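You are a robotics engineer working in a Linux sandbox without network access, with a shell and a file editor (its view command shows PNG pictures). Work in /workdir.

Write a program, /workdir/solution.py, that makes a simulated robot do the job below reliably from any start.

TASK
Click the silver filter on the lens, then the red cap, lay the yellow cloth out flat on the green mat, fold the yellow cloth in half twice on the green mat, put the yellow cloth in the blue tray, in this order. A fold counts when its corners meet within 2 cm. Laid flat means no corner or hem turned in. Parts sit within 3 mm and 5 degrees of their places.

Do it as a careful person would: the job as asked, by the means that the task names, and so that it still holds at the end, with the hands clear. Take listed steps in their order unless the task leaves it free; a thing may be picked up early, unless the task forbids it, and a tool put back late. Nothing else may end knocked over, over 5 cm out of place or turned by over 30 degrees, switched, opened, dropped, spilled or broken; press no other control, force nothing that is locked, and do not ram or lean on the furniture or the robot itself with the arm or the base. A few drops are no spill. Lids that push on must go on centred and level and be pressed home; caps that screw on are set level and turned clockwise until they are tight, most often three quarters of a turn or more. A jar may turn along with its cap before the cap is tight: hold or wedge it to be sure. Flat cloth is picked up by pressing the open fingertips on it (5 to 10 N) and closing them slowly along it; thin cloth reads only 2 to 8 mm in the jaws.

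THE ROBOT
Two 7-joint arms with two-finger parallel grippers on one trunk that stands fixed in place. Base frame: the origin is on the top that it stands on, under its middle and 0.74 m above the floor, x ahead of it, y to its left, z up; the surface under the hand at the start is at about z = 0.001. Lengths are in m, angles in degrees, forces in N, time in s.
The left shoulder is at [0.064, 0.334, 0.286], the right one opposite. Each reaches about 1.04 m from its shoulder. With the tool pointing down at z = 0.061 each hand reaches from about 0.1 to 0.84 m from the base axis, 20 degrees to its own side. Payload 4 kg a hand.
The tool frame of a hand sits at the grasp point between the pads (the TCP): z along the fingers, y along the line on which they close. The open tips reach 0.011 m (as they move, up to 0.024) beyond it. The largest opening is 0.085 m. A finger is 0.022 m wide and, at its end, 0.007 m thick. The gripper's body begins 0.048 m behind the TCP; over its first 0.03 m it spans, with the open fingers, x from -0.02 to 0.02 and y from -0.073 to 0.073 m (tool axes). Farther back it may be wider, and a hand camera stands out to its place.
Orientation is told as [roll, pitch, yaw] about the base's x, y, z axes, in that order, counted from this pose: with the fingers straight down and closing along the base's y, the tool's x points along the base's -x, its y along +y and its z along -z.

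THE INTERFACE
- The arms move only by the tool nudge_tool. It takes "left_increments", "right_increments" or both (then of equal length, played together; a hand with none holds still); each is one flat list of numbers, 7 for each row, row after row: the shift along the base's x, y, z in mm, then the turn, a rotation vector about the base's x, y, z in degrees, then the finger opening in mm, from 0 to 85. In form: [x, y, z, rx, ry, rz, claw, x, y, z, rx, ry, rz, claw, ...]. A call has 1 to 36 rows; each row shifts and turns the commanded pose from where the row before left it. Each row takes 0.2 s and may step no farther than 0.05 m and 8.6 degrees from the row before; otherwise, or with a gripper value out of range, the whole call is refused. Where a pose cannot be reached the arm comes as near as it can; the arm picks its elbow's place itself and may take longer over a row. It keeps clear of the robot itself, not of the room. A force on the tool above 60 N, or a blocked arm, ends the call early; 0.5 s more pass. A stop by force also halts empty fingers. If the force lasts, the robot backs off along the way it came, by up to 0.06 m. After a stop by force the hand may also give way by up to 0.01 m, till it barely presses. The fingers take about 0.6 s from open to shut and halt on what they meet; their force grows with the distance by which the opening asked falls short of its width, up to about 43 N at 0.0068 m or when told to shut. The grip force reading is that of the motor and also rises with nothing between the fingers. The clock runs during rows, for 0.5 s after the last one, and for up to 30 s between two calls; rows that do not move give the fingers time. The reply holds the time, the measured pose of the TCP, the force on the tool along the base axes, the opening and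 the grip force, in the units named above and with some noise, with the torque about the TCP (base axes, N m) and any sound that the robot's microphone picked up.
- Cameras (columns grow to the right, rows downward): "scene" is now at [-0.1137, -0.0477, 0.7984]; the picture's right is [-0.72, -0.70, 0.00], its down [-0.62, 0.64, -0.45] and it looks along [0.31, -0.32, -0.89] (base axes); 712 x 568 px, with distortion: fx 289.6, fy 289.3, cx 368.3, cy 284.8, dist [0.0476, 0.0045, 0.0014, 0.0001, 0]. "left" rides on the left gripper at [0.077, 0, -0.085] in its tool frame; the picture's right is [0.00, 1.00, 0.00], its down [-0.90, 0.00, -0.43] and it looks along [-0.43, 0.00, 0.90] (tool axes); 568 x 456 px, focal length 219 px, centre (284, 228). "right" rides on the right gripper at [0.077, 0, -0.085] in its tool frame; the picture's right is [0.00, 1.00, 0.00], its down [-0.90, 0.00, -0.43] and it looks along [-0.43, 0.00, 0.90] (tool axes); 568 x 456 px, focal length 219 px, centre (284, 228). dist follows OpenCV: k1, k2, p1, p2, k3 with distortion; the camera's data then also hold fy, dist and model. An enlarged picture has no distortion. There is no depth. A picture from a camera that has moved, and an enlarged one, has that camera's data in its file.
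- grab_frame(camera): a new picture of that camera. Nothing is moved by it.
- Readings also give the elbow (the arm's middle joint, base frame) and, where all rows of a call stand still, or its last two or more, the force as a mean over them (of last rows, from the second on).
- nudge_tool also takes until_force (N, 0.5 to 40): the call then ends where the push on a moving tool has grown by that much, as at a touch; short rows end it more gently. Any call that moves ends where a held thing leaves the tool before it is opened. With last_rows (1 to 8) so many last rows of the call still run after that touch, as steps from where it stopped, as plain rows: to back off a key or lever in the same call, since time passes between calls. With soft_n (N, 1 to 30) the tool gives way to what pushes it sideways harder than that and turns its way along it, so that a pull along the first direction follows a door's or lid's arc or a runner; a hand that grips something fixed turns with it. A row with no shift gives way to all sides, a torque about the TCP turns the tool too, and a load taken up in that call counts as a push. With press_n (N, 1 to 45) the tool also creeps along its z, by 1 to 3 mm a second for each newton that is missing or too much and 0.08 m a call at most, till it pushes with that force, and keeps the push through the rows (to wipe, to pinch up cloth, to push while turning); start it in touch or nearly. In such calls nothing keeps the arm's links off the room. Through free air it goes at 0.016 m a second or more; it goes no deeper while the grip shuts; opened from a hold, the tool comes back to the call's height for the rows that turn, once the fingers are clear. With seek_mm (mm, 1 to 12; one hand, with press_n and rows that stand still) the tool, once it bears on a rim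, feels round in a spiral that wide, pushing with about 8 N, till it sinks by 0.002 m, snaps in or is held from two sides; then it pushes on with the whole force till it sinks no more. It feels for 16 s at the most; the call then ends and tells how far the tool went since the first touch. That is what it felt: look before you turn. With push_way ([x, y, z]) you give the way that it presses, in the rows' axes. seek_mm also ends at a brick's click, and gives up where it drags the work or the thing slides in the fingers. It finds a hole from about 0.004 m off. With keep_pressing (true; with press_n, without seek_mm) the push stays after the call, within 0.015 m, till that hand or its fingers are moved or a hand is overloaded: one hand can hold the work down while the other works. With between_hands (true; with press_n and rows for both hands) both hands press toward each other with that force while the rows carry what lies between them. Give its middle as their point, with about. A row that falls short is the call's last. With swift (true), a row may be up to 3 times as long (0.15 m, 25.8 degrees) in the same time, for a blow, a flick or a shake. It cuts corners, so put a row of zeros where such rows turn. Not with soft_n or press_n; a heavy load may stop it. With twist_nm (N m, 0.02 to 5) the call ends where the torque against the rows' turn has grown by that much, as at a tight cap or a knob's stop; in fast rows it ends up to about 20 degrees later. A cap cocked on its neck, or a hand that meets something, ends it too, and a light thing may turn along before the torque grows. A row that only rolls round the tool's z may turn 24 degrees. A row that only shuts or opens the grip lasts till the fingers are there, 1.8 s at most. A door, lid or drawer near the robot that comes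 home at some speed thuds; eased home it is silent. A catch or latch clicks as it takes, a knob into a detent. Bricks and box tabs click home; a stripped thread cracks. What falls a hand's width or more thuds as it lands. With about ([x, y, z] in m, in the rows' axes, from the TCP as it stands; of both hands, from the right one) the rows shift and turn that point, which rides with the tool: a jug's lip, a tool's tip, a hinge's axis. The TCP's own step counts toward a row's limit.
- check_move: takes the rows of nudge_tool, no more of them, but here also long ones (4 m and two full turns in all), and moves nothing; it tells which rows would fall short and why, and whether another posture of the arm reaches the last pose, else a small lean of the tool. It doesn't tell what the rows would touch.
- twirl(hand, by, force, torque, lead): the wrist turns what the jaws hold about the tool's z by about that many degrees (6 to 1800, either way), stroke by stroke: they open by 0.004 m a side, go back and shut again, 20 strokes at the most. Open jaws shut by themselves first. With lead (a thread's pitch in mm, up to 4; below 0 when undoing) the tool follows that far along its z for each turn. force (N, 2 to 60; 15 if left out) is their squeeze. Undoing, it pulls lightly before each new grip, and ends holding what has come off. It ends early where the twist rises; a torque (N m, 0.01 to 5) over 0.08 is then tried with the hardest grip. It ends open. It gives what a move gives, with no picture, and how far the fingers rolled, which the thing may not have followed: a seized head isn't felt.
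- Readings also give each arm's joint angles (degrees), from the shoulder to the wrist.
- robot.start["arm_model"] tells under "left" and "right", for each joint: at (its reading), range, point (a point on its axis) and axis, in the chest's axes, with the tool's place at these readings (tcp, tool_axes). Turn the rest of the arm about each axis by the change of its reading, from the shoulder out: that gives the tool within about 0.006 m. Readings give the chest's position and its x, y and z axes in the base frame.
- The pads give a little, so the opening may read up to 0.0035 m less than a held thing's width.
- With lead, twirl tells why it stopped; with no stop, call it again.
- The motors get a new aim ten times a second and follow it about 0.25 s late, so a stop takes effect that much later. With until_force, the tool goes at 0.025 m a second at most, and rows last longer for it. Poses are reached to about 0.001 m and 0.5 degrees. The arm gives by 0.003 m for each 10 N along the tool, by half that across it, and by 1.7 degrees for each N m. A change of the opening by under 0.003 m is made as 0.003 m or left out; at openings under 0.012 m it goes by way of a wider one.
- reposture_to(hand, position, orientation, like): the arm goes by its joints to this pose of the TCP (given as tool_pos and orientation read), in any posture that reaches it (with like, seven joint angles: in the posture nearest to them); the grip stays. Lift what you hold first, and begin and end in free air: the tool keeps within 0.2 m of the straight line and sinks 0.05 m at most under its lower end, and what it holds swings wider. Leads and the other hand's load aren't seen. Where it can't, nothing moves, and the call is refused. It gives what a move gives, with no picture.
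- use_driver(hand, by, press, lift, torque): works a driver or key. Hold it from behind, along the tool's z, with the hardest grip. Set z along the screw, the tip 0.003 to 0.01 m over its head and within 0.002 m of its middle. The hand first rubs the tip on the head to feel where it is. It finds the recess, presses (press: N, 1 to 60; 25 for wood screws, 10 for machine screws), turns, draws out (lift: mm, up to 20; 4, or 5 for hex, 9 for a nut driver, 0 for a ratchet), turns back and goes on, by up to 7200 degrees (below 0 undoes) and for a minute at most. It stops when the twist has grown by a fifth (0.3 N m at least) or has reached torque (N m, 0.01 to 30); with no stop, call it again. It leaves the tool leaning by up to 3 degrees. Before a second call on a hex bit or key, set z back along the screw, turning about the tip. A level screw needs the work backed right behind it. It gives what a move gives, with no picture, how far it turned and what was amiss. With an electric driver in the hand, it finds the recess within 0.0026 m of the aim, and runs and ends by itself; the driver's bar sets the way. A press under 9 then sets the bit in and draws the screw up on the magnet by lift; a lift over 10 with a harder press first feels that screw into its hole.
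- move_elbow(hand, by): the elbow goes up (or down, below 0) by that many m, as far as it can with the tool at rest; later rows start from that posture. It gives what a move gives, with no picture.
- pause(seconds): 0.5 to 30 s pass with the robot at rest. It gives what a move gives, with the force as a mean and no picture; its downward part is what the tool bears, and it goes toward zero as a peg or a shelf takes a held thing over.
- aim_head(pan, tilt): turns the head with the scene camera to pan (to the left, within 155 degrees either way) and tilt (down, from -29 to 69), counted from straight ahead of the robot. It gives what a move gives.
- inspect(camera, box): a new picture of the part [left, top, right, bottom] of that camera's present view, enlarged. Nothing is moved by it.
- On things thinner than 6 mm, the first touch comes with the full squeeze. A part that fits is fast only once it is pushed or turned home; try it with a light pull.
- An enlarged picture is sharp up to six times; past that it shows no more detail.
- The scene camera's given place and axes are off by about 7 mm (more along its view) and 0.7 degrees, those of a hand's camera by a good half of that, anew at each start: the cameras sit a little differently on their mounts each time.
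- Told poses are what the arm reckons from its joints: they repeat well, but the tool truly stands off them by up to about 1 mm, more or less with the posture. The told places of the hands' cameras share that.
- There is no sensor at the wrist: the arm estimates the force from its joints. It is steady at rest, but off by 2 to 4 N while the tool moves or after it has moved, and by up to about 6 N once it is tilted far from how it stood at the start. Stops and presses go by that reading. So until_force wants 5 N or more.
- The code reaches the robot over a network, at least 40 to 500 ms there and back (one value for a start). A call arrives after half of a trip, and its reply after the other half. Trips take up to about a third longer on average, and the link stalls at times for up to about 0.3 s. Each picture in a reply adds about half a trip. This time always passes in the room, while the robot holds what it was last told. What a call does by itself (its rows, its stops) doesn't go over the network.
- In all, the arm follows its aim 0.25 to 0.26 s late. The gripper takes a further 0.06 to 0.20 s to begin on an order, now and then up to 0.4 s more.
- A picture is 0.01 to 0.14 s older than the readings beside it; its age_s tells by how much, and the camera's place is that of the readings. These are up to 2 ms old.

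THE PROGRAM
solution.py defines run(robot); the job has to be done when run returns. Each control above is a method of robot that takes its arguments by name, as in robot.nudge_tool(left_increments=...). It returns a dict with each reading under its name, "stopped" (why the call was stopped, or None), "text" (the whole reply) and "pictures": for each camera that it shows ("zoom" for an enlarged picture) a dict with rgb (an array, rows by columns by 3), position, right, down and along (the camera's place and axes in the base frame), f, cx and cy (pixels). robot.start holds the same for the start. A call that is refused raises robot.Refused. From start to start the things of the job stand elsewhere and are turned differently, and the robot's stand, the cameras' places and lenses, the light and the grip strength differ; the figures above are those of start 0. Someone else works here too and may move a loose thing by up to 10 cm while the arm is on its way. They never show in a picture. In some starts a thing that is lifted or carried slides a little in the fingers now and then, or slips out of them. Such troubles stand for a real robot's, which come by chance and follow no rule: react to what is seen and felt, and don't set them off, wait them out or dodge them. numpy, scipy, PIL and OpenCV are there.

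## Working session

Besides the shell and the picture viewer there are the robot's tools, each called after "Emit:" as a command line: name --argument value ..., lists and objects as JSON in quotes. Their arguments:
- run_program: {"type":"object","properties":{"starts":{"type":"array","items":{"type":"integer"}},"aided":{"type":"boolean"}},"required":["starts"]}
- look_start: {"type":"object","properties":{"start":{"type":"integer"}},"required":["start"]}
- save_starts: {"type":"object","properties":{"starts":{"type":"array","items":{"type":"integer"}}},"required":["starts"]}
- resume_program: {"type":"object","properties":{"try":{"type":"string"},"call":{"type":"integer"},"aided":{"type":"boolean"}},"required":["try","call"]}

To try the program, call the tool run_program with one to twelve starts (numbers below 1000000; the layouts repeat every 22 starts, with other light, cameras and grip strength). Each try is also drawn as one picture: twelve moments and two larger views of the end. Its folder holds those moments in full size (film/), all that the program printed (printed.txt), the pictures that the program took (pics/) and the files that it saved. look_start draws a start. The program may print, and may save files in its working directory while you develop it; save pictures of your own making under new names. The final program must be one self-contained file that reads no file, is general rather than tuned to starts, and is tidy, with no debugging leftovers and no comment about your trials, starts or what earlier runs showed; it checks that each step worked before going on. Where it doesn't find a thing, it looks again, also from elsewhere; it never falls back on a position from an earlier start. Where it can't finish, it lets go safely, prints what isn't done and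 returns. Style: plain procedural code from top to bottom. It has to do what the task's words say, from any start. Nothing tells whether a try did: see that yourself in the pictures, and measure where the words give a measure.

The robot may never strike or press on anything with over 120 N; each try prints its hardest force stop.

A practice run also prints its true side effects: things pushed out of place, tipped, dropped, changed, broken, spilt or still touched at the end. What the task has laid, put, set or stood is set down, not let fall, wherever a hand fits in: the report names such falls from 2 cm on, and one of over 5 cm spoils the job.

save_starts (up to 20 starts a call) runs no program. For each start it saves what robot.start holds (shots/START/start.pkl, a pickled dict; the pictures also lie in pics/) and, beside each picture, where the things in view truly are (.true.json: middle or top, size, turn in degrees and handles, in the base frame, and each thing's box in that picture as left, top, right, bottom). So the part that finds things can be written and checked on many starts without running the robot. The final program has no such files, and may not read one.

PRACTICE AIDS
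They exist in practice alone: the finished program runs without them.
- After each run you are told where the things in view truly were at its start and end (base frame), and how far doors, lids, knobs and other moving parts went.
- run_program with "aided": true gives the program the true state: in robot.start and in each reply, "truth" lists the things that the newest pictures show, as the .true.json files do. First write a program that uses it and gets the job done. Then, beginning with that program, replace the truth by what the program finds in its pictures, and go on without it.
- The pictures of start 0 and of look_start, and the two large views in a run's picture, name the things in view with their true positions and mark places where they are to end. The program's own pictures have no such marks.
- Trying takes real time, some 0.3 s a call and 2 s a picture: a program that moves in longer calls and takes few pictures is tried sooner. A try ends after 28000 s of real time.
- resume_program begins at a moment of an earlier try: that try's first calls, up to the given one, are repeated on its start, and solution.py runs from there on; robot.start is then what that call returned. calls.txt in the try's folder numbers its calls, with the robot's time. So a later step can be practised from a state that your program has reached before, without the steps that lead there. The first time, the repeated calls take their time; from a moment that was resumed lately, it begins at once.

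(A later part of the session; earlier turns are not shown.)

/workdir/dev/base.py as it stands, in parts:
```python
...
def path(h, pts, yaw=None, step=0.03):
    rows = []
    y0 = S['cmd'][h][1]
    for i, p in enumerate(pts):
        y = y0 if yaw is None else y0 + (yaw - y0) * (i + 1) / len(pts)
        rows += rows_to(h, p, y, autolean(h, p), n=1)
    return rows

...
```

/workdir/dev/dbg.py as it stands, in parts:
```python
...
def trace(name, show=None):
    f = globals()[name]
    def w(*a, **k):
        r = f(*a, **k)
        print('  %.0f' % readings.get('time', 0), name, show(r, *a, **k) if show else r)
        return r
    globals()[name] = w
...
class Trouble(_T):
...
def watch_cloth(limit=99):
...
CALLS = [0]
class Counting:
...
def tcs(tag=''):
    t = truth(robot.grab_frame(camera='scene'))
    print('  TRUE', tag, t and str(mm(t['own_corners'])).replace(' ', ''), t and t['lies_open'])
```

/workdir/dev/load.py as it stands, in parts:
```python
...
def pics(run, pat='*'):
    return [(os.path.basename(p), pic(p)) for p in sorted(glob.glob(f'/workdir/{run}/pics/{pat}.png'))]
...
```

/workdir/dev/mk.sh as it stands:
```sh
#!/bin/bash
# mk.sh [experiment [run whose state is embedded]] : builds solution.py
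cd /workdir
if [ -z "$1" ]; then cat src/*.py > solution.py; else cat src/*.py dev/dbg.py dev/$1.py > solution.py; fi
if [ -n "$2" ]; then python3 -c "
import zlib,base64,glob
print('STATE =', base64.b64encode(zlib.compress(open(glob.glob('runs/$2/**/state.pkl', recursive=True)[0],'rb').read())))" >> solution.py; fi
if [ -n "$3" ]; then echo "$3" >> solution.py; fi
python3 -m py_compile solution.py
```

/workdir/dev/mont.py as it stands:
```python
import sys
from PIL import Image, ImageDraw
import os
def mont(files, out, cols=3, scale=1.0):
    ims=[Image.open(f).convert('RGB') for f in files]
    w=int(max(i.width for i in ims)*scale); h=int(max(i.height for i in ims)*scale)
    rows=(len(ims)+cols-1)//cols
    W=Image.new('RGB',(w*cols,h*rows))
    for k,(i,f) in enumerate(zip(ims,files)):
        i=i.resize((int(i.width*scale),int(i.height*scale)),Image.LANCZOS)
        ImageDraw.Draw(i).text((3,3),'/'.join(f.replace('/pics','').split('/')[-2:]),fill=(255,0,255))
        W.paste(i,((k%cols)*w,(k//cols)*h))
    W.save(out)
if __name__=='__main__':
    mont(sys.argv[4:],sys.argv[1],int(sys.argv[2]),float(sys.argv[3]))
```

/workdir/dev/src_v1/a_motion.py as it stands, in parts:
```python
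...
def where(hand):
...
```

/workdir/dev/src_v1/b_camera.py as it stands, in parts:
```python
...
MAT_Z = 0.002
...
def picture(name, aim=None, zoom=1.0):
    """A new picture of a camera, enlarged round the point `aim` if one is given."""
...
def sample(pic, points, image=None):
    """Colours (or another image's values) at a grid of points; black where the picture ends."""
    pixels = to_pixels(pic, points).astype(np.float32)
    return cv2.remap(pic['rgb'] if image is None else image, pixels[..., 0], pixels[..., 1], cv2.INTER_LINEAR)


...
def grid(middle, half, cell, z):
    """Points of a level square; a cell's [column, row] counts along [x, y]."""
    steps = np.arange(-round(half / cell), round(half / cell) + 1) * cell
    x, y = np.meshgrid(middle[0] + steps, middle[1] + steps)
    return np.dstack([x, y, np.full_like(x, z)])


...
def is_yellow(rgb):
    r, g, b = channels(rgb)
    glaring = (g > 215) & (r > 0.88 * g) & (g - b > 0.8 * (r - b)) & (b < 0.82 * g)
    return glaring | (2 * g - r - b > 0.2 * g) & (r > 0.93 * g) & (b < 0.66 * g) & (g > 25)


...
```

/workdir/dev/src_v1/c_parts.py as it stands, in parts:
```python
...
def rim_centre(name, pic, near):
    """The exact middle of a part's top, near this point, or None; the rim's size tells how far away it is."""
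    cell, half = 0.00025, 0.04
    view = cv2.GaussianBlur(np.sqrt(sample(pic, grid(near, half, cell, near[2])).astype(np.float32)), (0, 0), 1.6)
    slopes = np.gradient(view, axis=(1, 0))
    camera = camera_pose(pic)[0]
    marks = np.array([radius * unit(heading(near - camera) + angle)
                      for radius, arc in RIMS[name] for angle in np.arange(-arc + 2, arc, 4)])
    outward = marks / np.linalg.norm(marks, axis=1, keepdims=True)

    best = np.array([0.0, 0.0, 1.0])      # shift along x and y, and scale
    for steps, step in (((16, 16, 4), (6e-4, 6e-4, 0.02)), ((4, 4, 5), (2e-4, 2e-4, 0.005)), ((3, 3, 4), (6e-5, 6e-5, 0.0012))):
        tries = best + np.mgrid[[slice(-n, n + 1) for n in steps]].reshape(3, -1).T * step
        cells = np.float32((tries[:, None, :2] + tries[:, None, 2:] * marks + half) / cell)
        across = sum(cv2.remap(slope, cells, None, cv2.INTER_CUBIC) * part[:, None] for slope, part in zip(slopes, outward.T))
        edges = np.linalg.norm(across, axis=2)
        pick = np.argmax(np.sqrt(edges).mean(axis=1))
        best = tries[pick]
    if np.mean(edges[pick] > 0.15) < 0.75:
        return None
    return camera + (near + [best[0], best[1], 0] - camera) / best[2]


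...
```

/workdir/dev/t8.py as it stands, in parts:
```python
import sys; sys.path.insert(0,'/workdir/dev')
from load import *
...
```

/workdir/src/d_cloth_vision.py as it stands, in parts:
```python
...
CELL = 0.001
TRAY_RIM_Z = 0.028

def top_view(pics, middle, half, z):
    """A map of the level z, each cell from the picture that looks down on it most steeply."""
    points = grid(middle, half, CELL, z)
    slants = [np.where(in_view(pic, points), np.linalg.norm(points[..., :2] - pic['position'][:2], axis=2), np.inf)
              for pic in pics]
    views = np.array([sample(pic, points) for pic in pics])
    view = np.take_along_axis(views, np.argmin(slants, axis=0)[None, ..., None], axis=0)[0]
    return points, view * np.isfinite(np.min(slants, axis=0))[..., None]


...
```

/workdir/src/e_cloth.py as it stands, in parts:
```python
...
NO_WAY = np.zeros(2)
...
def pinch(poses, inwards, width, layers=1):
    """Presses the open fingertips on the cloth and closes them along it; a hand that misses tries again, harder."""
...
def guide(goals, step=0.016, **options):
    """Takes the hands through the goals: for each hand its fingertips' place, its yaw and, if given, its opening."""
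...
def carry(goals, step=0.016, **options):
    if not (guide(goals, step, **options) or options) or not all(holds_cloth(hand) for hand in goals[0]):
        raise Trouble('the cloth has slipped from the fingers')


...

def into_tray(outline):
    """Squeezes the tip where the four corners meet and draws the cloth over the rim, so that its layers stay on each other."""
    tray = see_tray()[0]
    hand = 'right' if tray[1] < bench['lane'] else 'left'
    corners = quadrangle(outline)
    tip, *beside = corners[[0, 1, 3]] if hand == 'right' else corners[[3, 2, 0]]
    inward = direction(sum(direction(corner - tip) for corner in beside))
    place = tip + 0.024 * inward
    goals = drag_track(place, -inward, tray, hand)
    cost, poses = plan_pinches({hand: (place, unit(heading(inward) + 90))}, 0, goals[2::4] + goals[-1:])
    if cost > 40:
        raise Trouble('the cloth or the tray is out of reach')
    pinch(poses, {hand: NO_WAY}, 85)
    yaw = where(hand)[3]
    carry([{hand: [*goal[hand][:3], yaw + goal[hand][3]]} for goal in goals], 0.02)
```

View /workdir/my/m.png

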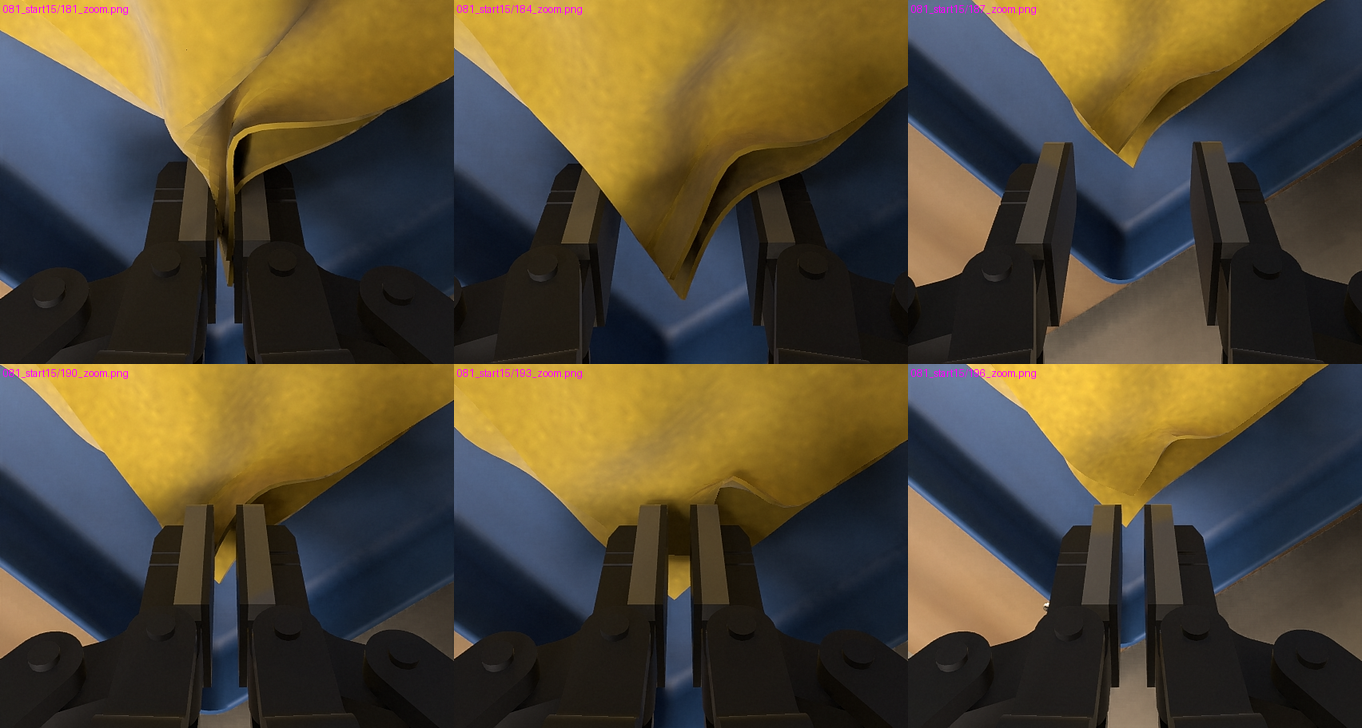

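```bash
cd /workdir; python3 - <<'P'
s=open('src/e_cloth.py').read()
a=s.index("    pinch(poses, {hand: NO_WAY}, 85)")
s=s[:a]+'''    pinch(poses, {hand: NO_WAY}, 85)
    yaw = where(hand)[3]
    carry([{hand: [*place, 0.035, yaw]}], 0.012)
    under_tip = sample(picture(hand, [*tip, 0], 3), grid(tip + 0.007 * inward, 0.003, CELL, MAT_Z))
    if is_yellow(under_tip).mean() > 0.6:
        lay_tip_down(hand, MAT_Z)
        raise Trouble('a layer has stayed on the mat')
    carry([{hand: [*goal[hand][:3], yaw + goal[hand][3]]} for goal in goals], 0.02)
    lay_tip_down(hand, TRAY_FLOOR_Z)
'''
s=s.replace('''def into_tray(outline):''','''def lay_tip_down(hand, floor):
    """Lets go of the squeezed tip and pats its ridge flat."""
    x, y, _, yaw = where(hand)[:4]
    steps = [(3, 0), (3, 12), (3, 30), (50, 30), (50, 6), (50, 6), (50, 6), (5, 6), (60, 6)]
    guide([{hand: [x, y, floor + z / 1000, yaw, width]} for z, width in steps], 0.009)


def into_tray(outline):''')
open('src/e_cloth.py','w').write(s)
s=open('src/d_cloth_vision.py').read()
s=s.replace("TRAY_RIM_Z = 0.028","TRAY_FLOOR_Z, TRAY_RIM_Z = 0.004, 0.028")
open('src/d_cloth_vision.py','w').write(s)
P
cat > dev/q22.py <<'P'
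_run = run
def run(r):
    watch_cloth(LIMIT)
    trace('click_on', lambda res, n: n + ' #%d' % CALLS[0])
    trace('lies_in_tray')
    try: _run(Counting(r))
    except KeyError: print('LIMIT')
    tcs('end')
P
dev/mk.sh q22 "" "LIMIT=10"
```

```text
(no output)
```

Emit:
run_program --starts '[21,3,4,5,7,11]' --aided true

```text
start 21: the program ran to its end; ended at 909 s after 306 calls; force stops 0; side effects: none; picture: runs/082_start21/film.png
truly, at the start (base frame, m): zoom lens middle [0.221, -0.414, 0.033], turned -91.0 degrees; silver filter middle [0.351, -0.466, 0.011], turned 24.0 degrees; red cap middle [0.262, -0.517, 0.007], turned 67.0 degrees; yellow cloth middle [0.142, -0.064, 0.012], its own corners [[0.24, 0.064, 0.015], [0.051, 0.131, 0.003], [0.105, -0.181, 0.003], [0.16, -0.269, 0.011]], 43% lying open; green mat top [0.172, -0.07, 0.002], turned -90.0 degrees; lens tray top [0.306, 0.344, 0.004], turned 88.0 degrees; red patch plug middle [0.402, -0.585, 0.008], turned 155.0 degrees; white patch plug middle [0.367, -0.63, 0.008], turned 155.0 degrees; yellow patch plug middle [0.332, -0.575, 0.008], turned 155.0 degrees; green patch plug middle [0.297, -0.62, 0.008], turned 155.0 degrees; blue patch plug middle [0.262, -0.595, 0.008], turned 155.0 degrees
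truly, at the end (base frame, m): zoom lens middle [0.222, -0.414, 0.033], turned -91.0 degrees; silver filter middle [0.222, -0.414, 0.067], turned 21.0 degrees; red cap middle [0.222, -0.414, 0.075], turned 82.0 degrees; yellow cloth middle [0.216, -0.01, 0.005], its own corners [[0.141, 0.17, 0.003], [0.371, 0.158, 0.004], [0.363, -0.199, 0.003], [0.139, -0.139, 0.004]], 78% lying open; green mat top [0.172, -0.07, 0.002], turned -90.0 degrees; lens tray top [0.306, 0.344, 0.004], turned 88.0 degrees; blue tray middle [0.306, 0.344, 0.014], turned 88.0 degrees
   ! 82.8 ['heard: snap']
  86 click_on filter #32
   ! 105.8 ['heard: snap']
  109 click_on cap #47
  128 see_cloth #57 (a0.450,[140,311,198,350],(0.43,[[240,64,15],[51,131,3],[105,-181,3],[160,-269,11]]))
    draw_open [(175,-230,163,-23,7),(203,35,127,0,0)] [40, 27]
  212 see_cloth #81 (a0.884,[258,310,351,354],(0.86,[[91,172,3],[437,102,4],[304,-174,3],[91,-182,17]]))
    draw_open [(113,-150,128,11,-14),(120,135,220,12,10)] miss ['left'] [40, 32]
  317 see_cloth #109 (a0.936,[293,344,306,344],(0.91,[[120,165,9],[420,122,4],[398,-224,3],[102,-164,3]]))
    lay_out [(373,-191,263,0,0),(389,94,87,0,0)] [27, 27]
  385 see_cloth #134 (a1.008,[349,354,339,346],(0.97,[[78,185,6],[418,168,6],[417,-176,3],[74,-159,17]]))
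    lay_out [(384,-153,267,0,0),(383,144,93,0,0)] [27, 27]
  450 see_cloth #157 (a0.999,[342,347,341,345],(0.96,[[75,185,3],[416,166,5],[412,-174,3],[78,-158,17]]))
    fold [(388,-128,267,0,0),(389,120,267,0,0)] [27, 35]
  531 see_cloth #183 (a0.536,[222,464,172,346],(0.5,[[260,181,3],[263,177,14],[253,-164,17],[259,-165,6]]))
    draw_open [(287,-137,131,0,0),(291,147,223,0,0)] miss ['right'] [27, 32]
  632 see_cloth #211 (a0.962,[309,339,316,333],(0.93,[[426,174,6],[113,159,3],[115,-178,3],[422,-166,3]]))
    lay_out [(393,-141,276,0,0),(398,143,92,0,0)] [27, 47]
  701 see_cloth #236 (a0.968,[329,349,321,335],(0.94,[[412,171,10],[100,132,6],[97,-206,10],[410,-166,3]]))
    lay_out [(396,-151,279,0,0),(385,141,93,0,0)] [25, 32]
  770 see_cloth #261 (a0.998,[326,351,327,347],(0.97,[[415,170,10],[97,126,9],[104,-221,11],[412,-174,3]]))
    draw_open [(392,-151,219,0,0),(389,133,142,0,0)] [20, 25]
   ! 799.7 ['stopped in row 3 (left hand): the held thing left the tool; the commanded pose is now the measured one']
  TROUBLE 800 the cloth has slipped from the fingers [([0.392,-0.151,0.036,219,0,0],0.002,33.8),([0.389,0.133,0.035,142,0,0],0.0,27.2)]
  827 see_cloth #281 (a0.991,[321,347,323,353],(0.95,[[418,170,12],[101,141,12],[111,-210,11],[414,-161,3]]))
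    draw_open [(397,-146,218,0,0),(394,132,145,0,0)] [32, 35]
  see_cloth (a0.806,[268,356,268,345],(0.78,[[141,170,3],[371,158,4],[363,-199,3],[139,-139,4]]))
LIMIT
  TRUE end [[141,170,3],[371,158,4],[363,-199,3],[139,-139,4]] 0.78

start 3: the program ran to its end; ended at 694 s after 200 calls; force stops 0; side effects: none; picture: runs/082_start3/film.png
truly, at the start (base frame, m): zoom lens middle [0.227, -0.059, 0.033], turned -151.0 degrees; silver filter middle [0.128, -0.099, 0.011], turned 117.0 degrees; red cap middle [0.02, -0.126, 0.007], turned 120.0 degrees; yellow cloth middle [0.238, -0.47, 0.012], its own corners [[0.097, -0.547, 0.015], [0.243, -0.685, 0.003], [0.319, -0.378, 0.003], [0.306, -0.275, 0.01]], 43% lying open; green mat top [0.228, -0.43, 0.002], turned 90.0 degrees; lens tray top [0.145, -0.835, 0.004], turned -87.0 degrees; white stock carton middle [0.558, -0.6, 0.038], turned -84.0 degrees; dusting brush middle [0.548, -0.481, 0.004], turned -65.0 degrees; dust blower middle [0.568, -0.37, 0.063], turned 90.0 degrees; white stock carton middle [0.57, -0.678, 0.038], turned -93.0 degrees; white stock carton middle [0.563, -0.24, 0.03], turned -86.0 degrees; white stock carton middle [0.558, -0.756, 0.038], turned -88.0 degrees
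truly, at the end (base frame, m): zoom lens middle [0.227, -0.06, 0.033], turned -151.0 degrees; silver filter middle [0.227, -0.06, 0.067], turned 107.0 degrees; red cap middle [0.227, -0.06, 0.075], turned 74.0 degrees; yellow cloth middle [0.388, -0.368, 0.005], its own corners [[0.298, -0.547, 0.003], [0.306, -0.543, 0.017], [0.307, -0.196, 0.012], [0.305, -0.196, 0.003]], 50% lying open; green mat top [0.228, -0.43, 0.002], turned 90.0 degrees; lens tray top [0.145, -0.835, 0.004], turned -87.0 degrees; wiring chart middle [0.517, 0.315, 0.133], turned -90.0 degrees; dust blower middle [0.568, -0.37, 0.063], turned 90.0 degrees; dusting brush middle [0.548, -0.481, 0.004], turned -65.0 degrees; white stock carton middle [0.558, -0.6, 0.038], turned -84.0 degrees; white stock carton middle [0.563, -0.24, 0.03], turned -86.0 degrees; blue patch plug middle [0.138, 0.095, 0.008], turned -25.0 degrees; green patch plug middle [0.103, 0.12, 0.008], turned -25.0 degrees
9,348,256,342],(0.84,[[137,-541,3],[461,-485,3],[380,-146,5],[192,-228,24]]))
    lay_out [(429,-462,278,0,0),(363,-183,108,0,0)] [24, 24]
  333 see_cloth #105 (a1.011,[341,354,340,354],(0.97,[[114,-548,4],[462,-536,5],[460,-191,5],[116,-194,3]]))
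    fold [(429,-493,271,0,0),(434,-239,271,0,0)] [40, 32]
  424 see_cloth #129 (a0.521,[174,357,173,350],(0.5,[[298,-547,3],[306,-543,17],[307,-196,12],[305,-196,3]]))
    fold [(326,-226,359,0,0),(459,-219,-1,3,0)]   REFUSED it found no way there; nothing moved ['put_cloth_away', 'fold', 'p', 'pinch', 'hover', 'swing', 'f', 'call', '_answer']
  462 see_cloth #138 (a0.520,[173,356,174,351],(0.5,[[298,-547,3],[306,-543,17],[307,-196,12],[305,-196,3]]))
    fold [(325,-226,359,0,0),(460,-219,-1,3,0)]   REFUSED it found no way there; nothing moved ['put_cloth_away', 'fold', 'p', 'pinch', 'hover', 'swing', 'f', 'call', '_answer']
  500 see_cloth #147 (a0.521,[175,355,175,350],(0.5,[[298,-547,3],[306,-543,17],[307,-196,12],[305,-196,3]]))
    fold [(325,-226,359,0,0),(460,-219,-1,3,0)]   REFUSED it found no way there; nothing moved ['put_cloth_away', 'fold', 'p', 'pinch', 'hover', 'swing', 'f', 'call', '_answer']
  538 see_cloth #156 (a0.521,[176,356,175,349],(0.5,[[298,-547,3],[306,-543,17],[307,-196,12],[305,-196,3]]))
    fold [(325,-226,359,0,0),(459,-219,-1,3,0)]   REFUSED it found no way there; nothing moved ['put_cloth_away', 'fold', 'p', 'pinch', 'hover', 'swing', 'f', 'call', '_answer']
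  577 see_cloth #165 (a0.521,[175,358,172,352],(0.5,[[298,-547,3],[306,-543,17],[307,-196,12],[305,-196,3]]))
    fold [(327,-226,359,0,0),(459,-219,-1,0,0)]   REFUSED it found no way there; nothing moved ['put_cloth_away', 'fold', 'p', 'pinch', 'hover', 'swing', 'f', 'call', '_answer']
  615 see_cloth #174 (a0.521,[175,357,172,352],(0.5,[[298,-547,3],[306,-543,17],[307,-196,12],[305,-196,3]]))
    fold [(327,-226,359,0,0),(459,-219,-1,3,0)]   REFUSED it found no way there; nothing moved ['put_cloth_away', 'fold', 'p', 'pinch', 'hover', 'swing', 'f', 'call', '_answer']
  653 see_cloth #183 (a0.521,[175,356,174,351],(0.5,[[298,-547,3],[306,-543,17],[307,-196,12],[305,-196,3]]))
    fold [(327,-226,359,0,0),(460,-219,-1,3,0)]   REFUSED it found no way there; nothing moved ['put_cloth_away', 'fold', 'p', 'pinch', 'hover', 'swing', 'f', 'call', '_answer']
  see_cloth (a0.521,[174,357,175,351],(0.5,[[298,-547,3],[306,-543,17],[307,-196,12],[305,-196,3]]))
LIMIT
  TRUE end [[298,-547,3],[306,-543,17],[307,-196,12],[305,-196,3]] 0.5

start 4: the program ran to its end; ended at 1010 s after 307 calls; force stops 0; side effects: none; picture: runs/082_start4/film.png
truly, at the start (base frame, m): zoom lens middle [0.031, -0.12, 0.033], turned -42.0 degrees; silver filter middle [0.328, -0.086, 0.011], turned -64.0 degrees; red cap middle [0.101, -0.037, 0.007], turned -78.0 degrees; yellow cloth middle [0.281, -0.451, 0.012], its own corners [[0.162, -0.557, 0.015], [0.334, -0.659, 0.003], [0.341, -0.345, 0.003], [0.305, -0.246, 0.011]], 42% lying open; green mat top [0.228, -0.43, 0.002], turned 90.0 degrees; lens tray top [0.108, -0.834, 0.004], turned -89.0 degrees; white stock carton middle [0.558, -0.6, 0.038], turned -84.0 degrees; dust blower middle [0.568, -0.37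, 0.063], turned 90.0 degrees; dusting brush middle [0.548, -0.481, 0.004], turned -65.0 degrees; white stock carton middle [0.57, -0.678, 0.038], turned -93.0 degrees; white stock carton middle [0.563, -0.24, 0.03], turned -86.0 degrees; white stock carton middle [0.558, -0.756, 0.038], turned -88.0 degrees; wiring chart middle [0.517, 0.315, 0.133], turned -90.0 degrees
truly, at the end (base frame, m): zoom lens middle [0.032, -0.119, 0.033], turned -42.0 degrees; silver filter middle [0.032, -0.119, 0.067], turned -93.0 degrees; red cap middle [0.032, -0.119, 0.075], turned -47.0 degrees; yellow cloth middle [0.231, -0.365, 0.009], its own corners [[0.183, -0.25, 0.016], [0.195, -0.503, 0.012], [0.414, -0.501, 0.009], [0.326, -0.314, 0.003]], 58% lying open; green mat top [0.228, -0.43, 0.002], turned 90.0 degrees; lens tray top [0.108, -0.834, 0.004], turned -89.0 degrees; wiring chart middle [0.517, 0.315, 0.133], turned -90.0 degrees; dust blower middle [0.568, -0.37, 0.063], turned 90.0 degrees; dusting brush middle [0.548, -0.481, 0.004], turned -65.0 degrees; white stock carton middle [0.558, -0.6, 0.038], turned -84.0 degrees; white stock carton middle [0.563, -0.24, 0.03], turned -86.0 degrees; blue patch plug middle [0.138, 0.095, 0.008], turned -25.0 degrees; green patch plug middle [0.103, 0.12, 0.008], turned -25.0 degrees
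as slipped or the lens has moved [([0.275,-0.086,0.14,386,-3,-2],0.0685,0.1),([0.33,0.28,0.33,90,0,0],0.0851,0.1)]
   ! 183.6 ['heard: snap']
  187 click_on filter #60
   ! 216.7 ['heard: snap']
  220 click_on cap #76
  233 see_cloth #84 (a0.427,[200,342,133,309],(0.42,[[162,-557,15],[334,-659,3],[341,-345,3],[305,-246,11]]))
    draw_open [(201,-539,113,0,0),(277,-282,140,0,0)] [19, 35]
  310 see_cloth #106 (a0.743,[336,277,270,307],(0.73,[[107,-534,3],[446,-492,3],[342,-186,9],[196,-198,21]]))
    draw_open [(409,-464,232,0,0),(353,-231,193,0,0)] [29, 29]
  398 see_cloth #128 (a0.737,[297,339,233,330],(0.72,[[427,-496,3],[167,-502,5],[178,-284,9],[363,-160,4]]))
    lay_out [(392,-469,276,0,0),(336,-192,97,0,0)] [26, 29]
  474 see_cloth #151 (a0.992,[341,347,344,343],(0.97,[[467,-544,4],[122,-533,12],[113,-193,5],[457,-205,3]]))
    fold [(426,-495,269,0,0),(430,-249,269,0,0)] [29, 26]
  562 see_cloth #175 (a0.516,[178,361,177,349],(0.51,[[291,-544,12],[303,-542,6],[297,-193,4],[296,-197,17]]))
    fold [(317,-226,359,0,0),(453,-215,179,6,0)] [48, 45]
  641 see_cloth #198 (a0.274,[176,184,184,169],(0.28,[[280,-424,9],[291,-418,5],[280,-413,29],[278,-429,22]]))
    into_tray [(294,-409,225,-2,-2)] [45]
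  TROUBLE 671 a layer has stayed on the mat [([0.292,-0.408,0.062,225,0,0],0.0067,0.0),([0.33,0.281,0.331,90,0,0],0.0243,0.0)]
  691 see_cloth #217 (a0.272,[169,190,184,168],(0.27,[[276,-415,7],[283,-416,5],[263,-425,15],[264,-429,7]]))
    into_tray [(284,-411,221,-5,-4)] [48]
  TROUBLE 720 a layer has stayed on the mat [([0.283,-0.412,0.062,221,0,0],0.0061,0.3),([0.33,0.28,0.33,90,0,0],0.0403,0.0)]
  739 see_cloth #236 (a0.261,[150,191,185,170],(0.26,[[275,-425,6],[275,-418,6],[256,-424,21],[259,-434,7]]))
    draw_open [(293,-401,133,-2,2),(415,-299,130,4,-5)] [48, 45]
   ! 791.9 ['left hand out of reach, approached as far as the arm can: row 3 (row 3: the arm would meet the other arm; short by 0.011 m and 0.0 degrees)']
  818 see_cloth #258 (a0.362,[302,143,198,179],(0.37,[[408,-335,7],[339,-315,8],[143,-480,5],[167,-450,3]]))
    draw_open [(152,-427,145,-17,12),(363,-327,79,-1,-6)] miss ['left'] [61, 32]
  912 see_cloth #284 (a0.380,[99,218,267,276],(0.38,[[166,-209,6],[355,-400,11],[183,-509,13],[179,-478,7]]))
    draw_open [(310,-397,272,0,0),(166,-247,260,0,0)] [29, 35]
  see_cloth (a0.589,[280,248,267,246],(0.58,[[183,-250,16],[195,-503,12],[414,-501,9],[326,-314,3]]))
LIMIT
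  TRUE end [[183,-250,16],[195,-503,12],[414,-501,9],[326,-314,3]] 0.58

start 5: the program ran to its end; ended at 861 s after 257 calls; force stops 0; side effects: none; picture: runs/082_start5/film.png
truly, at the start (base frame, m): zoom lens middle [0.299, -0.083, 0.033], turned -56.0 degrees; silver filter middle [0.148, -0.071, 0.011], turned -176.0 degrees; red cap middle [0.052, -0.103, 0.007], turned 61.0 degrees; yellow cloth middle [0.249, -0.392, 0.012], its own corners [[0.138, -0.507, 0.015], [0.318, -0.596, 0.003], [0.3, -0.281, 0.003], [0.255, -0.186, 0.01]], 42% lying open; green mat top [0.228, -0.43, 0.002], turned 90.0 degrees; lens tray top [0.142, -0.843, 0.004], turned -88.0 degrees; white stock carton middle [0.558, -0.6, 0.038], turned -84.0 degrees; dusting brush middle [0.549, -0.481, 0.004], turned -65.0 degrees; white stock carton middle [0.57, -0.678, 0.038], turned -93.0 degrees; dust blower middle [0.568, -0.37, 0.063], turned 90.0 degrees; white stock carton middle [0.558, -0.756, 0.038], turned -88.0 degrees; white stock carton middle [0.563, -0.24, 0.03], turned -86.0 degrees; white stock carton middle [0.57, -0.834, 0.038], turned -99.0 degrees; wiring chart middle [0.517, 0.315, 0.133], turned -90.0 degrees
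truly, at the end (base frame, m): zoom lens middle [0.299, -0.084, 0.033], turned -56.0 degrees; silver filter middle [0.299, -0.084, 0.067], turned 160.0 degrees; red cap middle [0.299, -0.084, 0.075], turned 93.0 degrees; yellow cloth middle [0.389, -0.381, 0.005], its own corners [[0.289, -0.207, 0.009], [0.31, -0.548, 0.022], [0.317, -0.553, 0.003], [0.308, -0.204, 0.005]], 49% lying open; green mat top [0.228, -0.43, 0.002], turned 90.0 degrees; wiring chart middle [0.517, 0.315, 0.133], turned -90.0 degrees; dust blower middle [0.568, -0.37, 0.063], turned 90.0 degrees; dusting brush middle [0.549, -0.481, 0.004], turned -65.0 degrees; white stock carton middle [0.558, -0.6, 0.038], turned -84.0 degrees; white stock carton middle [0.563, -0.24, 0.03], turned -86.0 degrees; blue patch plug middle [0.138, 0.095, 0.008], turned -25.0 degrees; green patch plug middle [0.103, 0.12, 0.008], turned -25.0 degrees
! 255.4 ["stopped in row 13 (left hand): the force on the tool changed by as much as was asked; the commanded pose now lies on the row's line, as far along as the tool got"]
  304 see_cloth #102 (a0.320,[52,253,158,292],(0.31,[[317,-341,3],[146,-525,3],[145,-308,3],[163,-303,28]]))
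    draw_open [(151,-482,171,-18,3),(213,-259,-35,0,0)] [32, 38]
   ! 335.4 ["stopped in row 10 (left hand): the force on the tool changed by as much as was asked; the commanded pose now lies on the row's line, as far along as the tool got"]
  378 see_cloth #124 (a0.370,[159,216,128,265],(0.36,[[276,-307,3],[159,-524,3],[303,-329,18],[164,-297,19]]))
    draw_open [(139,-479,134,-10,11),(260,-349,113,1,-3)] [32, 38]
   ! 410.5 ["stopped in row 4 (right hand): the force on the tool changed by as much as was asked; the commanded pose now lies on the row's line, as far along as the tool got"]
  457 see_cloth #146 (a0.360,[302,57,256,263],(0.35,[[149,-192,6],[195,-468,3],[222,-257,34],[389,-285,3]]))
    draw_open [(168,-430,202,-25,-10),(140,-218,222,0,0)] [84, 24]
   ! 497.7 ["stopped in row 13 (left hand): the force on the tool changed by as much as was asked; the commanded pose now lies on the row's line, as far along as the tool got"]
  547 see_cloth #168 (a0.850,[263,331,304,336],(0.81,[[169,-216,15],[153,-544,3],[406,-576,6],[436,-248,3]]))
    draw_open [(377,-542,216,0,0),(405,-282,141,2,-2)] [28, 35]
  628 see_cloth #190 (a0.895,[297,355,308,351],(0.86,[[464,-192,3],[440,-548,4],[185,-514,6],[201,-202,10]]))
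    lay_out [(415,-519,267,0,0),(434,-220,89,0,0)] [28, 24]
  700 see_cloth #212 (a0.992,[343,354,335,344],(0.95,[[465,-190,3],[462,-536,4],[119,-535,3],[127,-193,4]]))
    fold [(428,-492,270,0,0),(432,-238,270,0,0)] [28, 35]
  786 see_cloth #236 (a0.523,[177,357,182,345],(0.49,[[289,-207,9],[310,-548,22],[317,-553,3],[308,-204,5]]))
    fold [(310,-237,363,0,0),(451,-236,183,0,0)]   REFUSED it found no way there; nothing moved ['put_cloth_away', 'fold', 'p', 'pinch', 'hover', 'swing', 'f', 'call', '_answer']
  823 see_cloth #245 (a0.523,[174,357,182,345],(0.49,[[289,-207,9],[310,-548,22],[317,-553,3],[308,-204,5]]))
    fold [(309,-237,363,0,0),(451,-236,183,0,0)]   REFUSED it found no way there; nothing moved ['put_cloth_away', 'fold', 'p', 'pinch', 'hover', 'swing', 'f', 'call', '_answer']
  see_cloth (a0.522,[174,357,181,347],(0.49,[[289,-207,9],[310,-548,22],[317,-553,3],[308,-204,5]]))
LIMIT
  TRUE end [[289,-207,9],[310,-548,22],[317,-553,3],[308,-204,5]] 0.49

start 7: the program ran to its end; ended at 655 s after 210 calls; force stops 0; side effects: none; picture: runs/082_start7/film.png
truly, at the start (base frame, m): zoom lens middle [0.348, -0.041, 0.033], turned -134.0 degrees; silver filter middle [0.174, -0.042, 0.011], turned 27.0 degrees; red cap middle [0.083, -0.083, 0.007], turned 136.0 degrees; yellow cloth middle [0.225, -0.4, 0.012], its own corners [[0.116, -0.517, 0.015], [0.297, -0.602, 0.003], [0.274, -0.287, 0.003], [0.228, -0.193, 0.011]], 43% lying open; green mat top [0.228, -0.38, 0.002], turned 90.0 degrees; lens tray top [0.158, -0.793, 0.004], turned -89.0 degrees; white stock carton middle [0.558, -0.55, 0.038], turned -84.0 degrees; dust blower middle [0.568, -0.32, 0.063], turned 90.0 degrees; dusting brush middle [0.549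, -0.431, 0.004], turned -65.0 degrees; white stock carton middle [0.57, -0.628, 0.038], turned -93.0 degrees; white stock carton middle [0.563, -0.19, 0.03], turned -86.0 degrees; white stock carton middle [0.558, -0.706, 0.038], turned -88.0 degrees
truly, at the end (base frame, m): zoom lens middle [0.348, -0.041, 0.033], turned -134.0 degrees; silver filter middle [0.348, -0.041, 0.067], turned -3.0 degrees; red cap middle [0.083, -0.089, 0.008], turned 145.0 degrees; yellow cloth middle [0.225, -0.4, 0.012], its own corners [[0.116, -0.517, 0.015], [0.297, -0.602, 0.003], [0.274, -0.287, 0.003], [0.228, -0.193, 0.011]], 43% lying open; green mat top [0.228, -0.38, 0.002], turned 90.0 degrees; lens tray top [0.158, -0.793, 0.004], turned -89.0 degrees; yellow patch plug middle [0.068, 0.125, 0.008], turned -25.0 degrees; red patch plug middle [-0.002, 0.135, 0.008], turned -25.0 degrees; blue patch plug middle [0.138, 0.145, 0.008], turned -25.0 degrees; green patch plug middle [0.103, 0.17, 0.008], turned -25.0 degrees; white patch plug middle [0.033, 0.18, 0.008], turned -25.0 degrees; white stock carton middle [0.558, -0.55, 0.038], turned -84.0 degrees; dusting brush middle [0.549, -0.431, 0.004], turned -65.0 degrees; dust blower middle [0.568, -0.32, 0.063], turned 90.0 degrees; white stock carton middle [0.57, -0.628, 0.038], turned -93.0 degrees; white stock carton middle [0.558, -0.706, 0.038], turned -88.0 degrees
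   ! 85.0 ['heard: thud', 'stopped in row 13 (right hand): the held thing left the tool; the commanded pose is now the measured one']
  TROUBLE 87 the filter has slipped or the lens has moved [([0.322,-0.043,0.14,368,0,0],0.0684,0.1),([0.33,0.28,0.33,90,0,0],0.0851,0.1)]
   ! 187.3 ['heard: snap']
  191 click_on filter #60
  TROUBLE 230 the cap has slipped or the lens has moved [([0.36,-0.45,0.3,180,0,0],0.0684,0.0),([0.083,-0.084,0.001,150,-4,2],0.0684,0.1)]
  TROUBLE 338 the cap has slipped or the lens has moved [([0.36,-0.45,0.3,180,0,0],0.0851,0.2),([0.082,-0.086,0.003,150,-3,1],0.0684,0.0)]
  TROUBLE 443 the cap has slipped or the lens has moved [([0.36,-0.45,0.3,180,0,0],0.0851,0.1),([0.081,-0.085,0.001,135,-3,3],0.0676,0.1)]
  TROUBLE 548 the cap has slipped or the lens has moved [([0.36,-0.45,0.3,180,0,0],0.0851,0.1),([0.081,-0.087,0.005,135,-3,3],0.0684,0.0)]
  TROUBLE 652 the cap has slipped or the lens has moved [([0.36,-0.45,0.3,180,0,0],0.0851,0.1),([0.082,-0.088,0.008,135,-3,3],0.0684,0.0)]
Stopped, as the cap has slipped or the lens has moved. Not done: click the cap on; lay the cloth flat; fold the cloth twice; put the cloth in the tray.
  TRUE end [[116,-517,15],[297,-602,3],[274,-287,3],[228,-193,11]] 0.43

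start 11: the program ran to its end; ended at 634 s after 195 calls; force stops 0; side effects: none; picture: runs/082_start11/film.png
truly, at the start (base frame, m): zoom lens middle [0.29, -0.135, 0.033], turned 160.0 degrees; silver filter middle [0.143, -0.12, 0.011], turned -12.0 degrees; red cap middle [0.167, 0.017, 0.007], turned 60.0 degrees; yellow cloth middle [0.202, -0.45, 0.012], its own corners [[0.063, -0.529, 0.015], [0.211, -0.664, 0.003], [0.282, -0.356, 0.003], [0.266, -0.253, 0.011]], 43% lying open; green mat top [0.228, -0.43, 0.002], turned 90.0 degrees; lens tray top [0.16, -0.837, 0.004], turned -90.0 degrees; white stock carton middle [0.558, -0.6, 0.038], turned -84.0 degrees; white stock carton middle [0.57, -0.678, 0.038], turned -93.0 degrees; dusting brush middle [0.548, -0.481, 0.004], turned -65.0 degrees; dust blower middle [0.568, -0.37, 0.063], turned 90.0 degrees; white stock carton middle [0.558, -0.756, 0.038], turned -88.0 degrees; white stock carton middle [0.563, -0.24, 0.03], turned -86.0 degrees; white stock carton middle [0.57, -0.834, 0.038], turned -99.0 degrees
truly, at the end (base frame, m): zoom lens middle [0.29, -0.135, 0.033], turned 160.0 degrees; silver filter middle [0.29, -0.135, 0.067], turned -37.0 degrees; red cap middle [0.29, -0.135, 0.075], turned 27.0 degrees; yellow cloth middle [0.386, -0.393, 0.005], its own corners [[0.3, -0.572, 0.003], [0.302, -0.571, 0.013], [0.302, -0.218, 0.01], [0.301, -0.222, 0.003]], 51% lying open; green mat top [0.228, -0.43, 0.002], turned 90.0 degrees; lens tray top [0.16, -0.837, 0.004], turned -90.0 degrees; wiring chart middle [0.517, 0.315, 0.133], turned -90.0 degrees; dust blower middle [0.568, -0.37, 0.063], turned 90.0 degrees; dusting brush middle [0.548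, -0.481, 0.004], turned -65.0 degrees; white stock carton middle [0.558, -0.6, 0.038], turned -84.0 degrees; blue patch plug middle [0.138, 0.095, 0.008], turned -25.0 degrees; white stock carton middle [0.563, -0.24, 0.03], turned -86.0 degrees; green patch plug middle [0.103, 0.12, 0.008], turned -25.0 degrees
5,271,320],(0.82,[[174,-542,3],[457,-508,3],[380,-159,4],[192,-231,16]]))
    lay_out [(424,-484,279,0,0),(360,-194,104,0,0)] [24, 27]
  289 see_cloth #100 (a0.985,[345,354,344,348],(0.96,[[115,-571,3],[461,-565,5],[465,-221,4],[116,-222,3]]))
    fold [(430,-521,271,0,0),(430,-267,271,0,-3)] [24, 27]
  375 see_cloth #124 (a0.519,[174,356,175,351],(0.51,[[300,-572,3],[302,-571,13],[302,-218,10],[301,-222,3]]))
    fold [(323,-251,360,0,0),(458,-246,0,3,0)]   REFUSED it found no way there; nothing moved ['put_cloth_away', 'fold', 'p', 'pinch', 'hover', 'swing', 'f', 'call', '_answer']
  412 see_cloth #133 (a0.520,[174,355,174,354],(0.51,[[300,-572,3],[302,-571,13],[302,-218,10],[301,-222,3]]))
    fold [(324,-250,360,0,0),(458,-246,0,3,0)]   REFUSED it found no way there; nothing moved ['put_cloth_away', 'fold', 'p', 'pinch', 'hover', 'swing', 'f', 'call', '_answer']
  448 see_cloth #142 (a0.520,[173,356,173,354],(0.51,[[300,-572,3],[302,-571,13],[302,-218,10],[301,-222,3]]))
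    fold [(325,-250,359,0,0),(459,-246,-1,3,0)]   REFUSED it found no way there; nothing moved ['put_cloth_away', 'fold', 'p', 'pinch', 'hover', 'swing', 'f', 'call', '_answer']
  485 see_cloth #151 (a0.520,[176,352,174,354],(0.51,[[300,-572,3],[302,-571,13],[302,-218,10],[301,-222,3]]))
    fold [(325,-251,360,0,0),(459,-247,0,3,0)]   REFUSED it found no way there; nothing moved ['put_cloth_away', 'fold', 'p', 'pinch', 'hover', 'swing', 'f', 'call', '_answer']
  522 see_cloth #160 (a0.520,[176,355,174,352],(0.51,[[300,-572,3],[302,-571,13],[302,-218,10],[301,-222,3]]))
    fold [(323,-250,360,0,0),(457,-246,0,3,0)]   REFUSED it found no way there; nothing moved ['put_cloth_away', 'fold', 'p', 'pinch', 'hover', 'swing', 'f', 'call', '_answer']
  559 see_cloth #169 (a0.520,[173,354,175,355],(0.51,[[300,-572,3],[302,-571,13],[302,-218,10],[301,-222,3]]))
    fold [(325,-250,360,0,0),(459,-246,0,3,0)]   REFUSED it found no way there; nothing moved ['put_cloth_away', 'fold', 'p', 'pinch', 'hover', 'swing', 'f', 'call', '_answer']
  595 see_cloth #178 (a0.520,[173,355,174,355],(0.51,[[300,-572,3],[302,-571,13],[302,-218,10],[301,-222,3]]))
    fold [(324,-250,360,0,0),(458,-246,0,3,0)]   REFUSED it found no way there; nothing moved ['put_cloth_away', 'fold', 'p', 'pinch', 'hover', 'swing', 'f', 'call', '_answer']
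  see_cloth (a0.520,[173,355,176,354],(0.51,[[300,-572,3],[302,-571,13],[302,-218,10],[301,-222,3]]))
LIMIT
  TRUE end [[300,-572,3],[302,-571,13],[302,-218,10],[301,-222,3]] 0.51
```

```bash
cd /workdir; ls runs/082_start7/pics | tr '\n' ' ' | cut -c1-1500; echo; sed -n 60,95p runs/082_start7/calls.txt | cut -c1-170; python3 dev/mont.py my/m.png 4 0.6 $(ls runs/082_start7/pics/*zoom.png | sed -n 1,12p)
```

```text
000_left.json 000_left.png 000_right.json 000_right.png 000_scene.json 000_scene.png 004_right.json 004_right.png 006_right.json 006_right.png 009_right.json 009_right.png 012_right.json 012_right.png 014_scene.json 014_scene.png 016_left.json 016_left.png 019_left.json 019_left.png 021_left.json 021_left.png 027_zoom.json 027_zoom.png 034_zoom.json 034_zoom.png 040_right.json 040_right.png 042_right.json 042_right.png 045_right.json 045_right.png 047_right.json 047_right.png 050_scene.json 050_scene.png 052_left.json 052_left.png 055_left.json 055_left.png 057_left.json 057_left.png 063_zoom.json 063_zoom.png 069_zoom.json 069_zoom.png 070_zoom.json 070_zoom.png 075_zoom.json 075_zoom.png 082_zoom.json 082_zoom.png 088_zoom.json 088_zoom.png 089_zoom.json 089_zoom.png 099_right.json 099_right.png 102_right.json 102_right.png 104_right.json 104_right.png 107_right.json 107_right.png 109_scene.json 109_scene.png 112_left.json 112_left.png 114_left.json 114_left.png 117_left.json 117_left.png 122_zoom.json 122_zoom.png 127_zoom.json 127_zoom.png 128_zoom.json 128_zoom.png 138_right.json 138_right.png 140_right.json 140_right.png 142_right.json 142_right.png 145_right.json 145_right.png 147_scene.json 147_scene.png 150_left.json 150_left.png 152_left.json 152_left.png 154_left.json 154_left.png 159_zoom.json 159_zoom.png 165_zoom.json 165_zoom.png 166_zoom.json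 166_zoom.png 175_right.json 175_right.png 177_right.json 177_right.png 179_right.json 179_right.png 181_right.json 181_

60 190.8 s inspect
61 194.4 s nudge_tool
62 202.4 s reposture_to
63 210.0 s reposture_to
64 211.4 s nudge_tool
65 211.6 s inspect
66 213.1 s nudge_tool
67 215.3 s nudge_tool
68 217.2 s nudge_tool
69 221.4 s nudge_tool
70 221.6 s inspect
71 222.2 s inspect
72 225.6 s nudge_tool
73 227.0 s nudge_tool
74 228.9 s nudge_tool
75 230.1 s nudge_tool
76 231.9 s nudge_tool
77 239.5 s reposture_to
78 240.8 s nudge_tool
79 250.3 s reposture_to
80 250.5 s grab_frame
81 254.6 s reposture_to
82 254.8 s grab_frame
83 267.4 s reposture_to
84 267.7 s grab_frame
85 272.7 s reposture_to
86 272.9 s grab_frame
87 276.6 s reposture_to
88 276.9 s grab_frame
89 278.2 s nudge_tool
90 281.4 s reposture_to
91 281.7 s grab_frame
92 288.3 s reposture_to
93 288.5 s grab_frame
94 292.7 s reposture_to
95 292.9 s grab_frame
```

View /workdir/my/m.png

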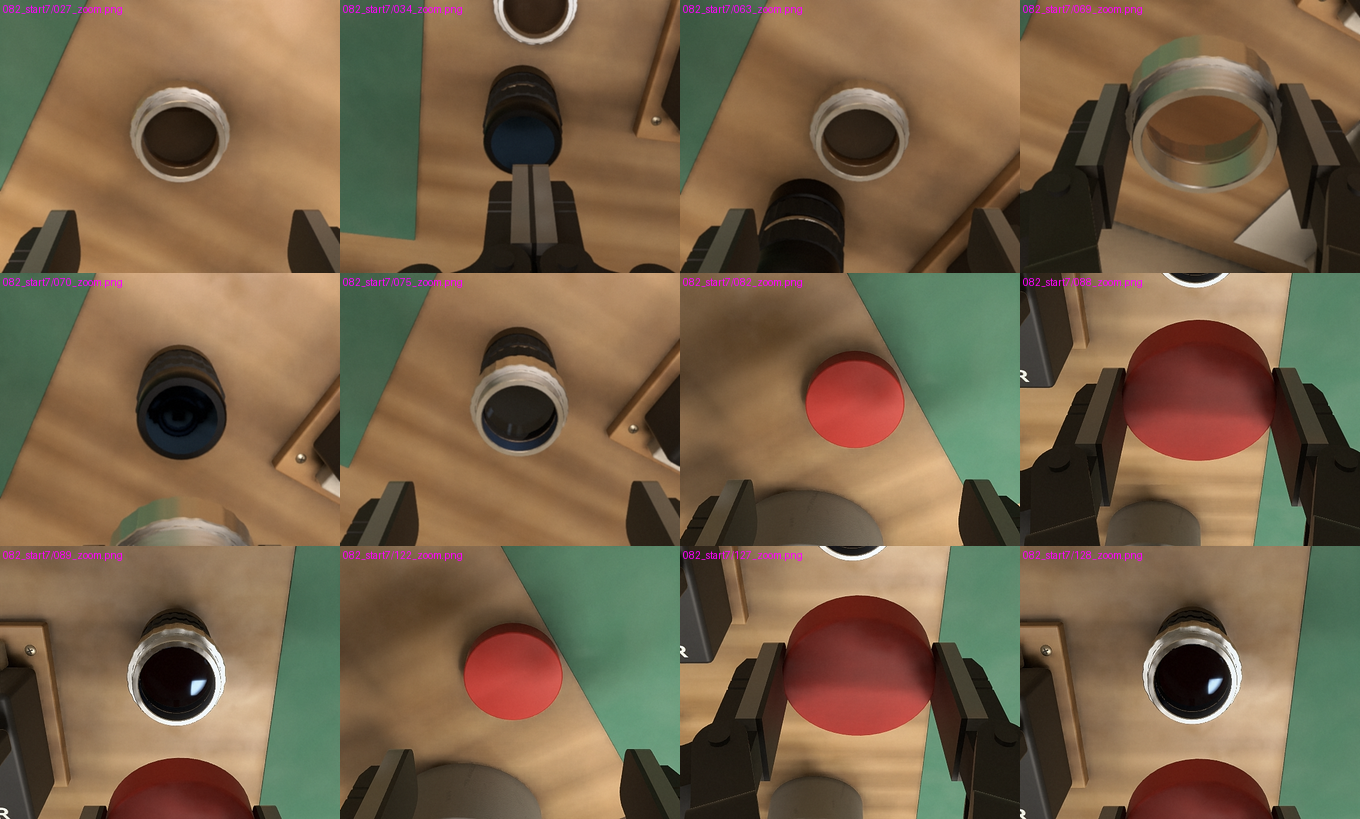

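```bash
cd /workdir; cat dev/load.py; cat > dev/t20.py <<'P'
import sys; sys.path.insert(0,'/workdir/dev')
from load import *
import re
src=''.join(open(f).read() for f in sorted(glob.glob('/workdir/src/*.py')))
src=src.replace("    if np.mean(edges[pick] > 0.15) < 0.75:","    print('   edges', np.round(np.percentile(edges[pick],[10,25,40,50,75]),2), best.round(4))\n    if np.mean(edges[pick] > 0.15) < 0.75:")
g={}; exec(src,g); globals().update(g)
P=dict(pics('runs/082_start7'))
for n in ('088','127','165'):
    p=dict(P[n+'_zoom.png'],name='left')
    ax=np.column_stack([p['right'],p['down'],p['along']])
    # tool axes from camera
    y=ax[:,0]; z=-0.43*ax[:,1]+0.9*ax[:,2]
    print(p['position'],p['along'],p['f'],p['cx'],p['cy'])
P
python3 dev/t20.py
```

```text
import json, glob, cv2, numpy as np, os
def pic(path):
    d = json.load(open(path[:-4] + '.json'))
    d = {k: np.array(v) if isinstance(v, list) else v for k, v in d.items()}
    d['rgb'] = cv2.imread(path)[:, :, ::-1].copy()
    return d
def pics(run, pat='*'):
    return [(os.path.basename(p), pic(p)) for p in sorted(glob.glob(f'/workdir/{run}/pics/{pat}.png'))]
def load(*names):
    g = {}
    exec(''.join(open('/workdir/src/' + n).read() for n in (names or sorted(os.listdir('/workdir/src')))), g)
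    return g
def sheet(ims, cols, path='/workdir/my/m.png', rgb=True):
    H = max(i.shape[0] for i in ims); W = max(i.shape[1] for i in ims)
    ims = [np.pad(i if i.ndim == 3 else np.dstack([i] * 3), ((0, H - i.shape[0] + 2), (0, W - i.shape[1] + 2), (0, 0))) for i in ims]
    while len(ims) % cols: ims.append(ims[0] * 0)
    o = np.vstack([np.hstack(ims[i:i + cols]) for i in range(0, len(ims), cols)])
    cv2.imwrite(path, o[:, :, ::-1] if rgb else o)
[ 0.4092 -0.041   0.2545] [-0.4932 -0.003  -0.8699] 656.4 285.5 78.0
[ 0.4077 -0.0429  0.2544] [-0.4916  0.0014 -0.8708] 656.4 285.5 81.0
[ 0.4059 -0.0583  0.2551] [-0.4718  0.1275 -0.8724] 656.4 285.5 87.0
```

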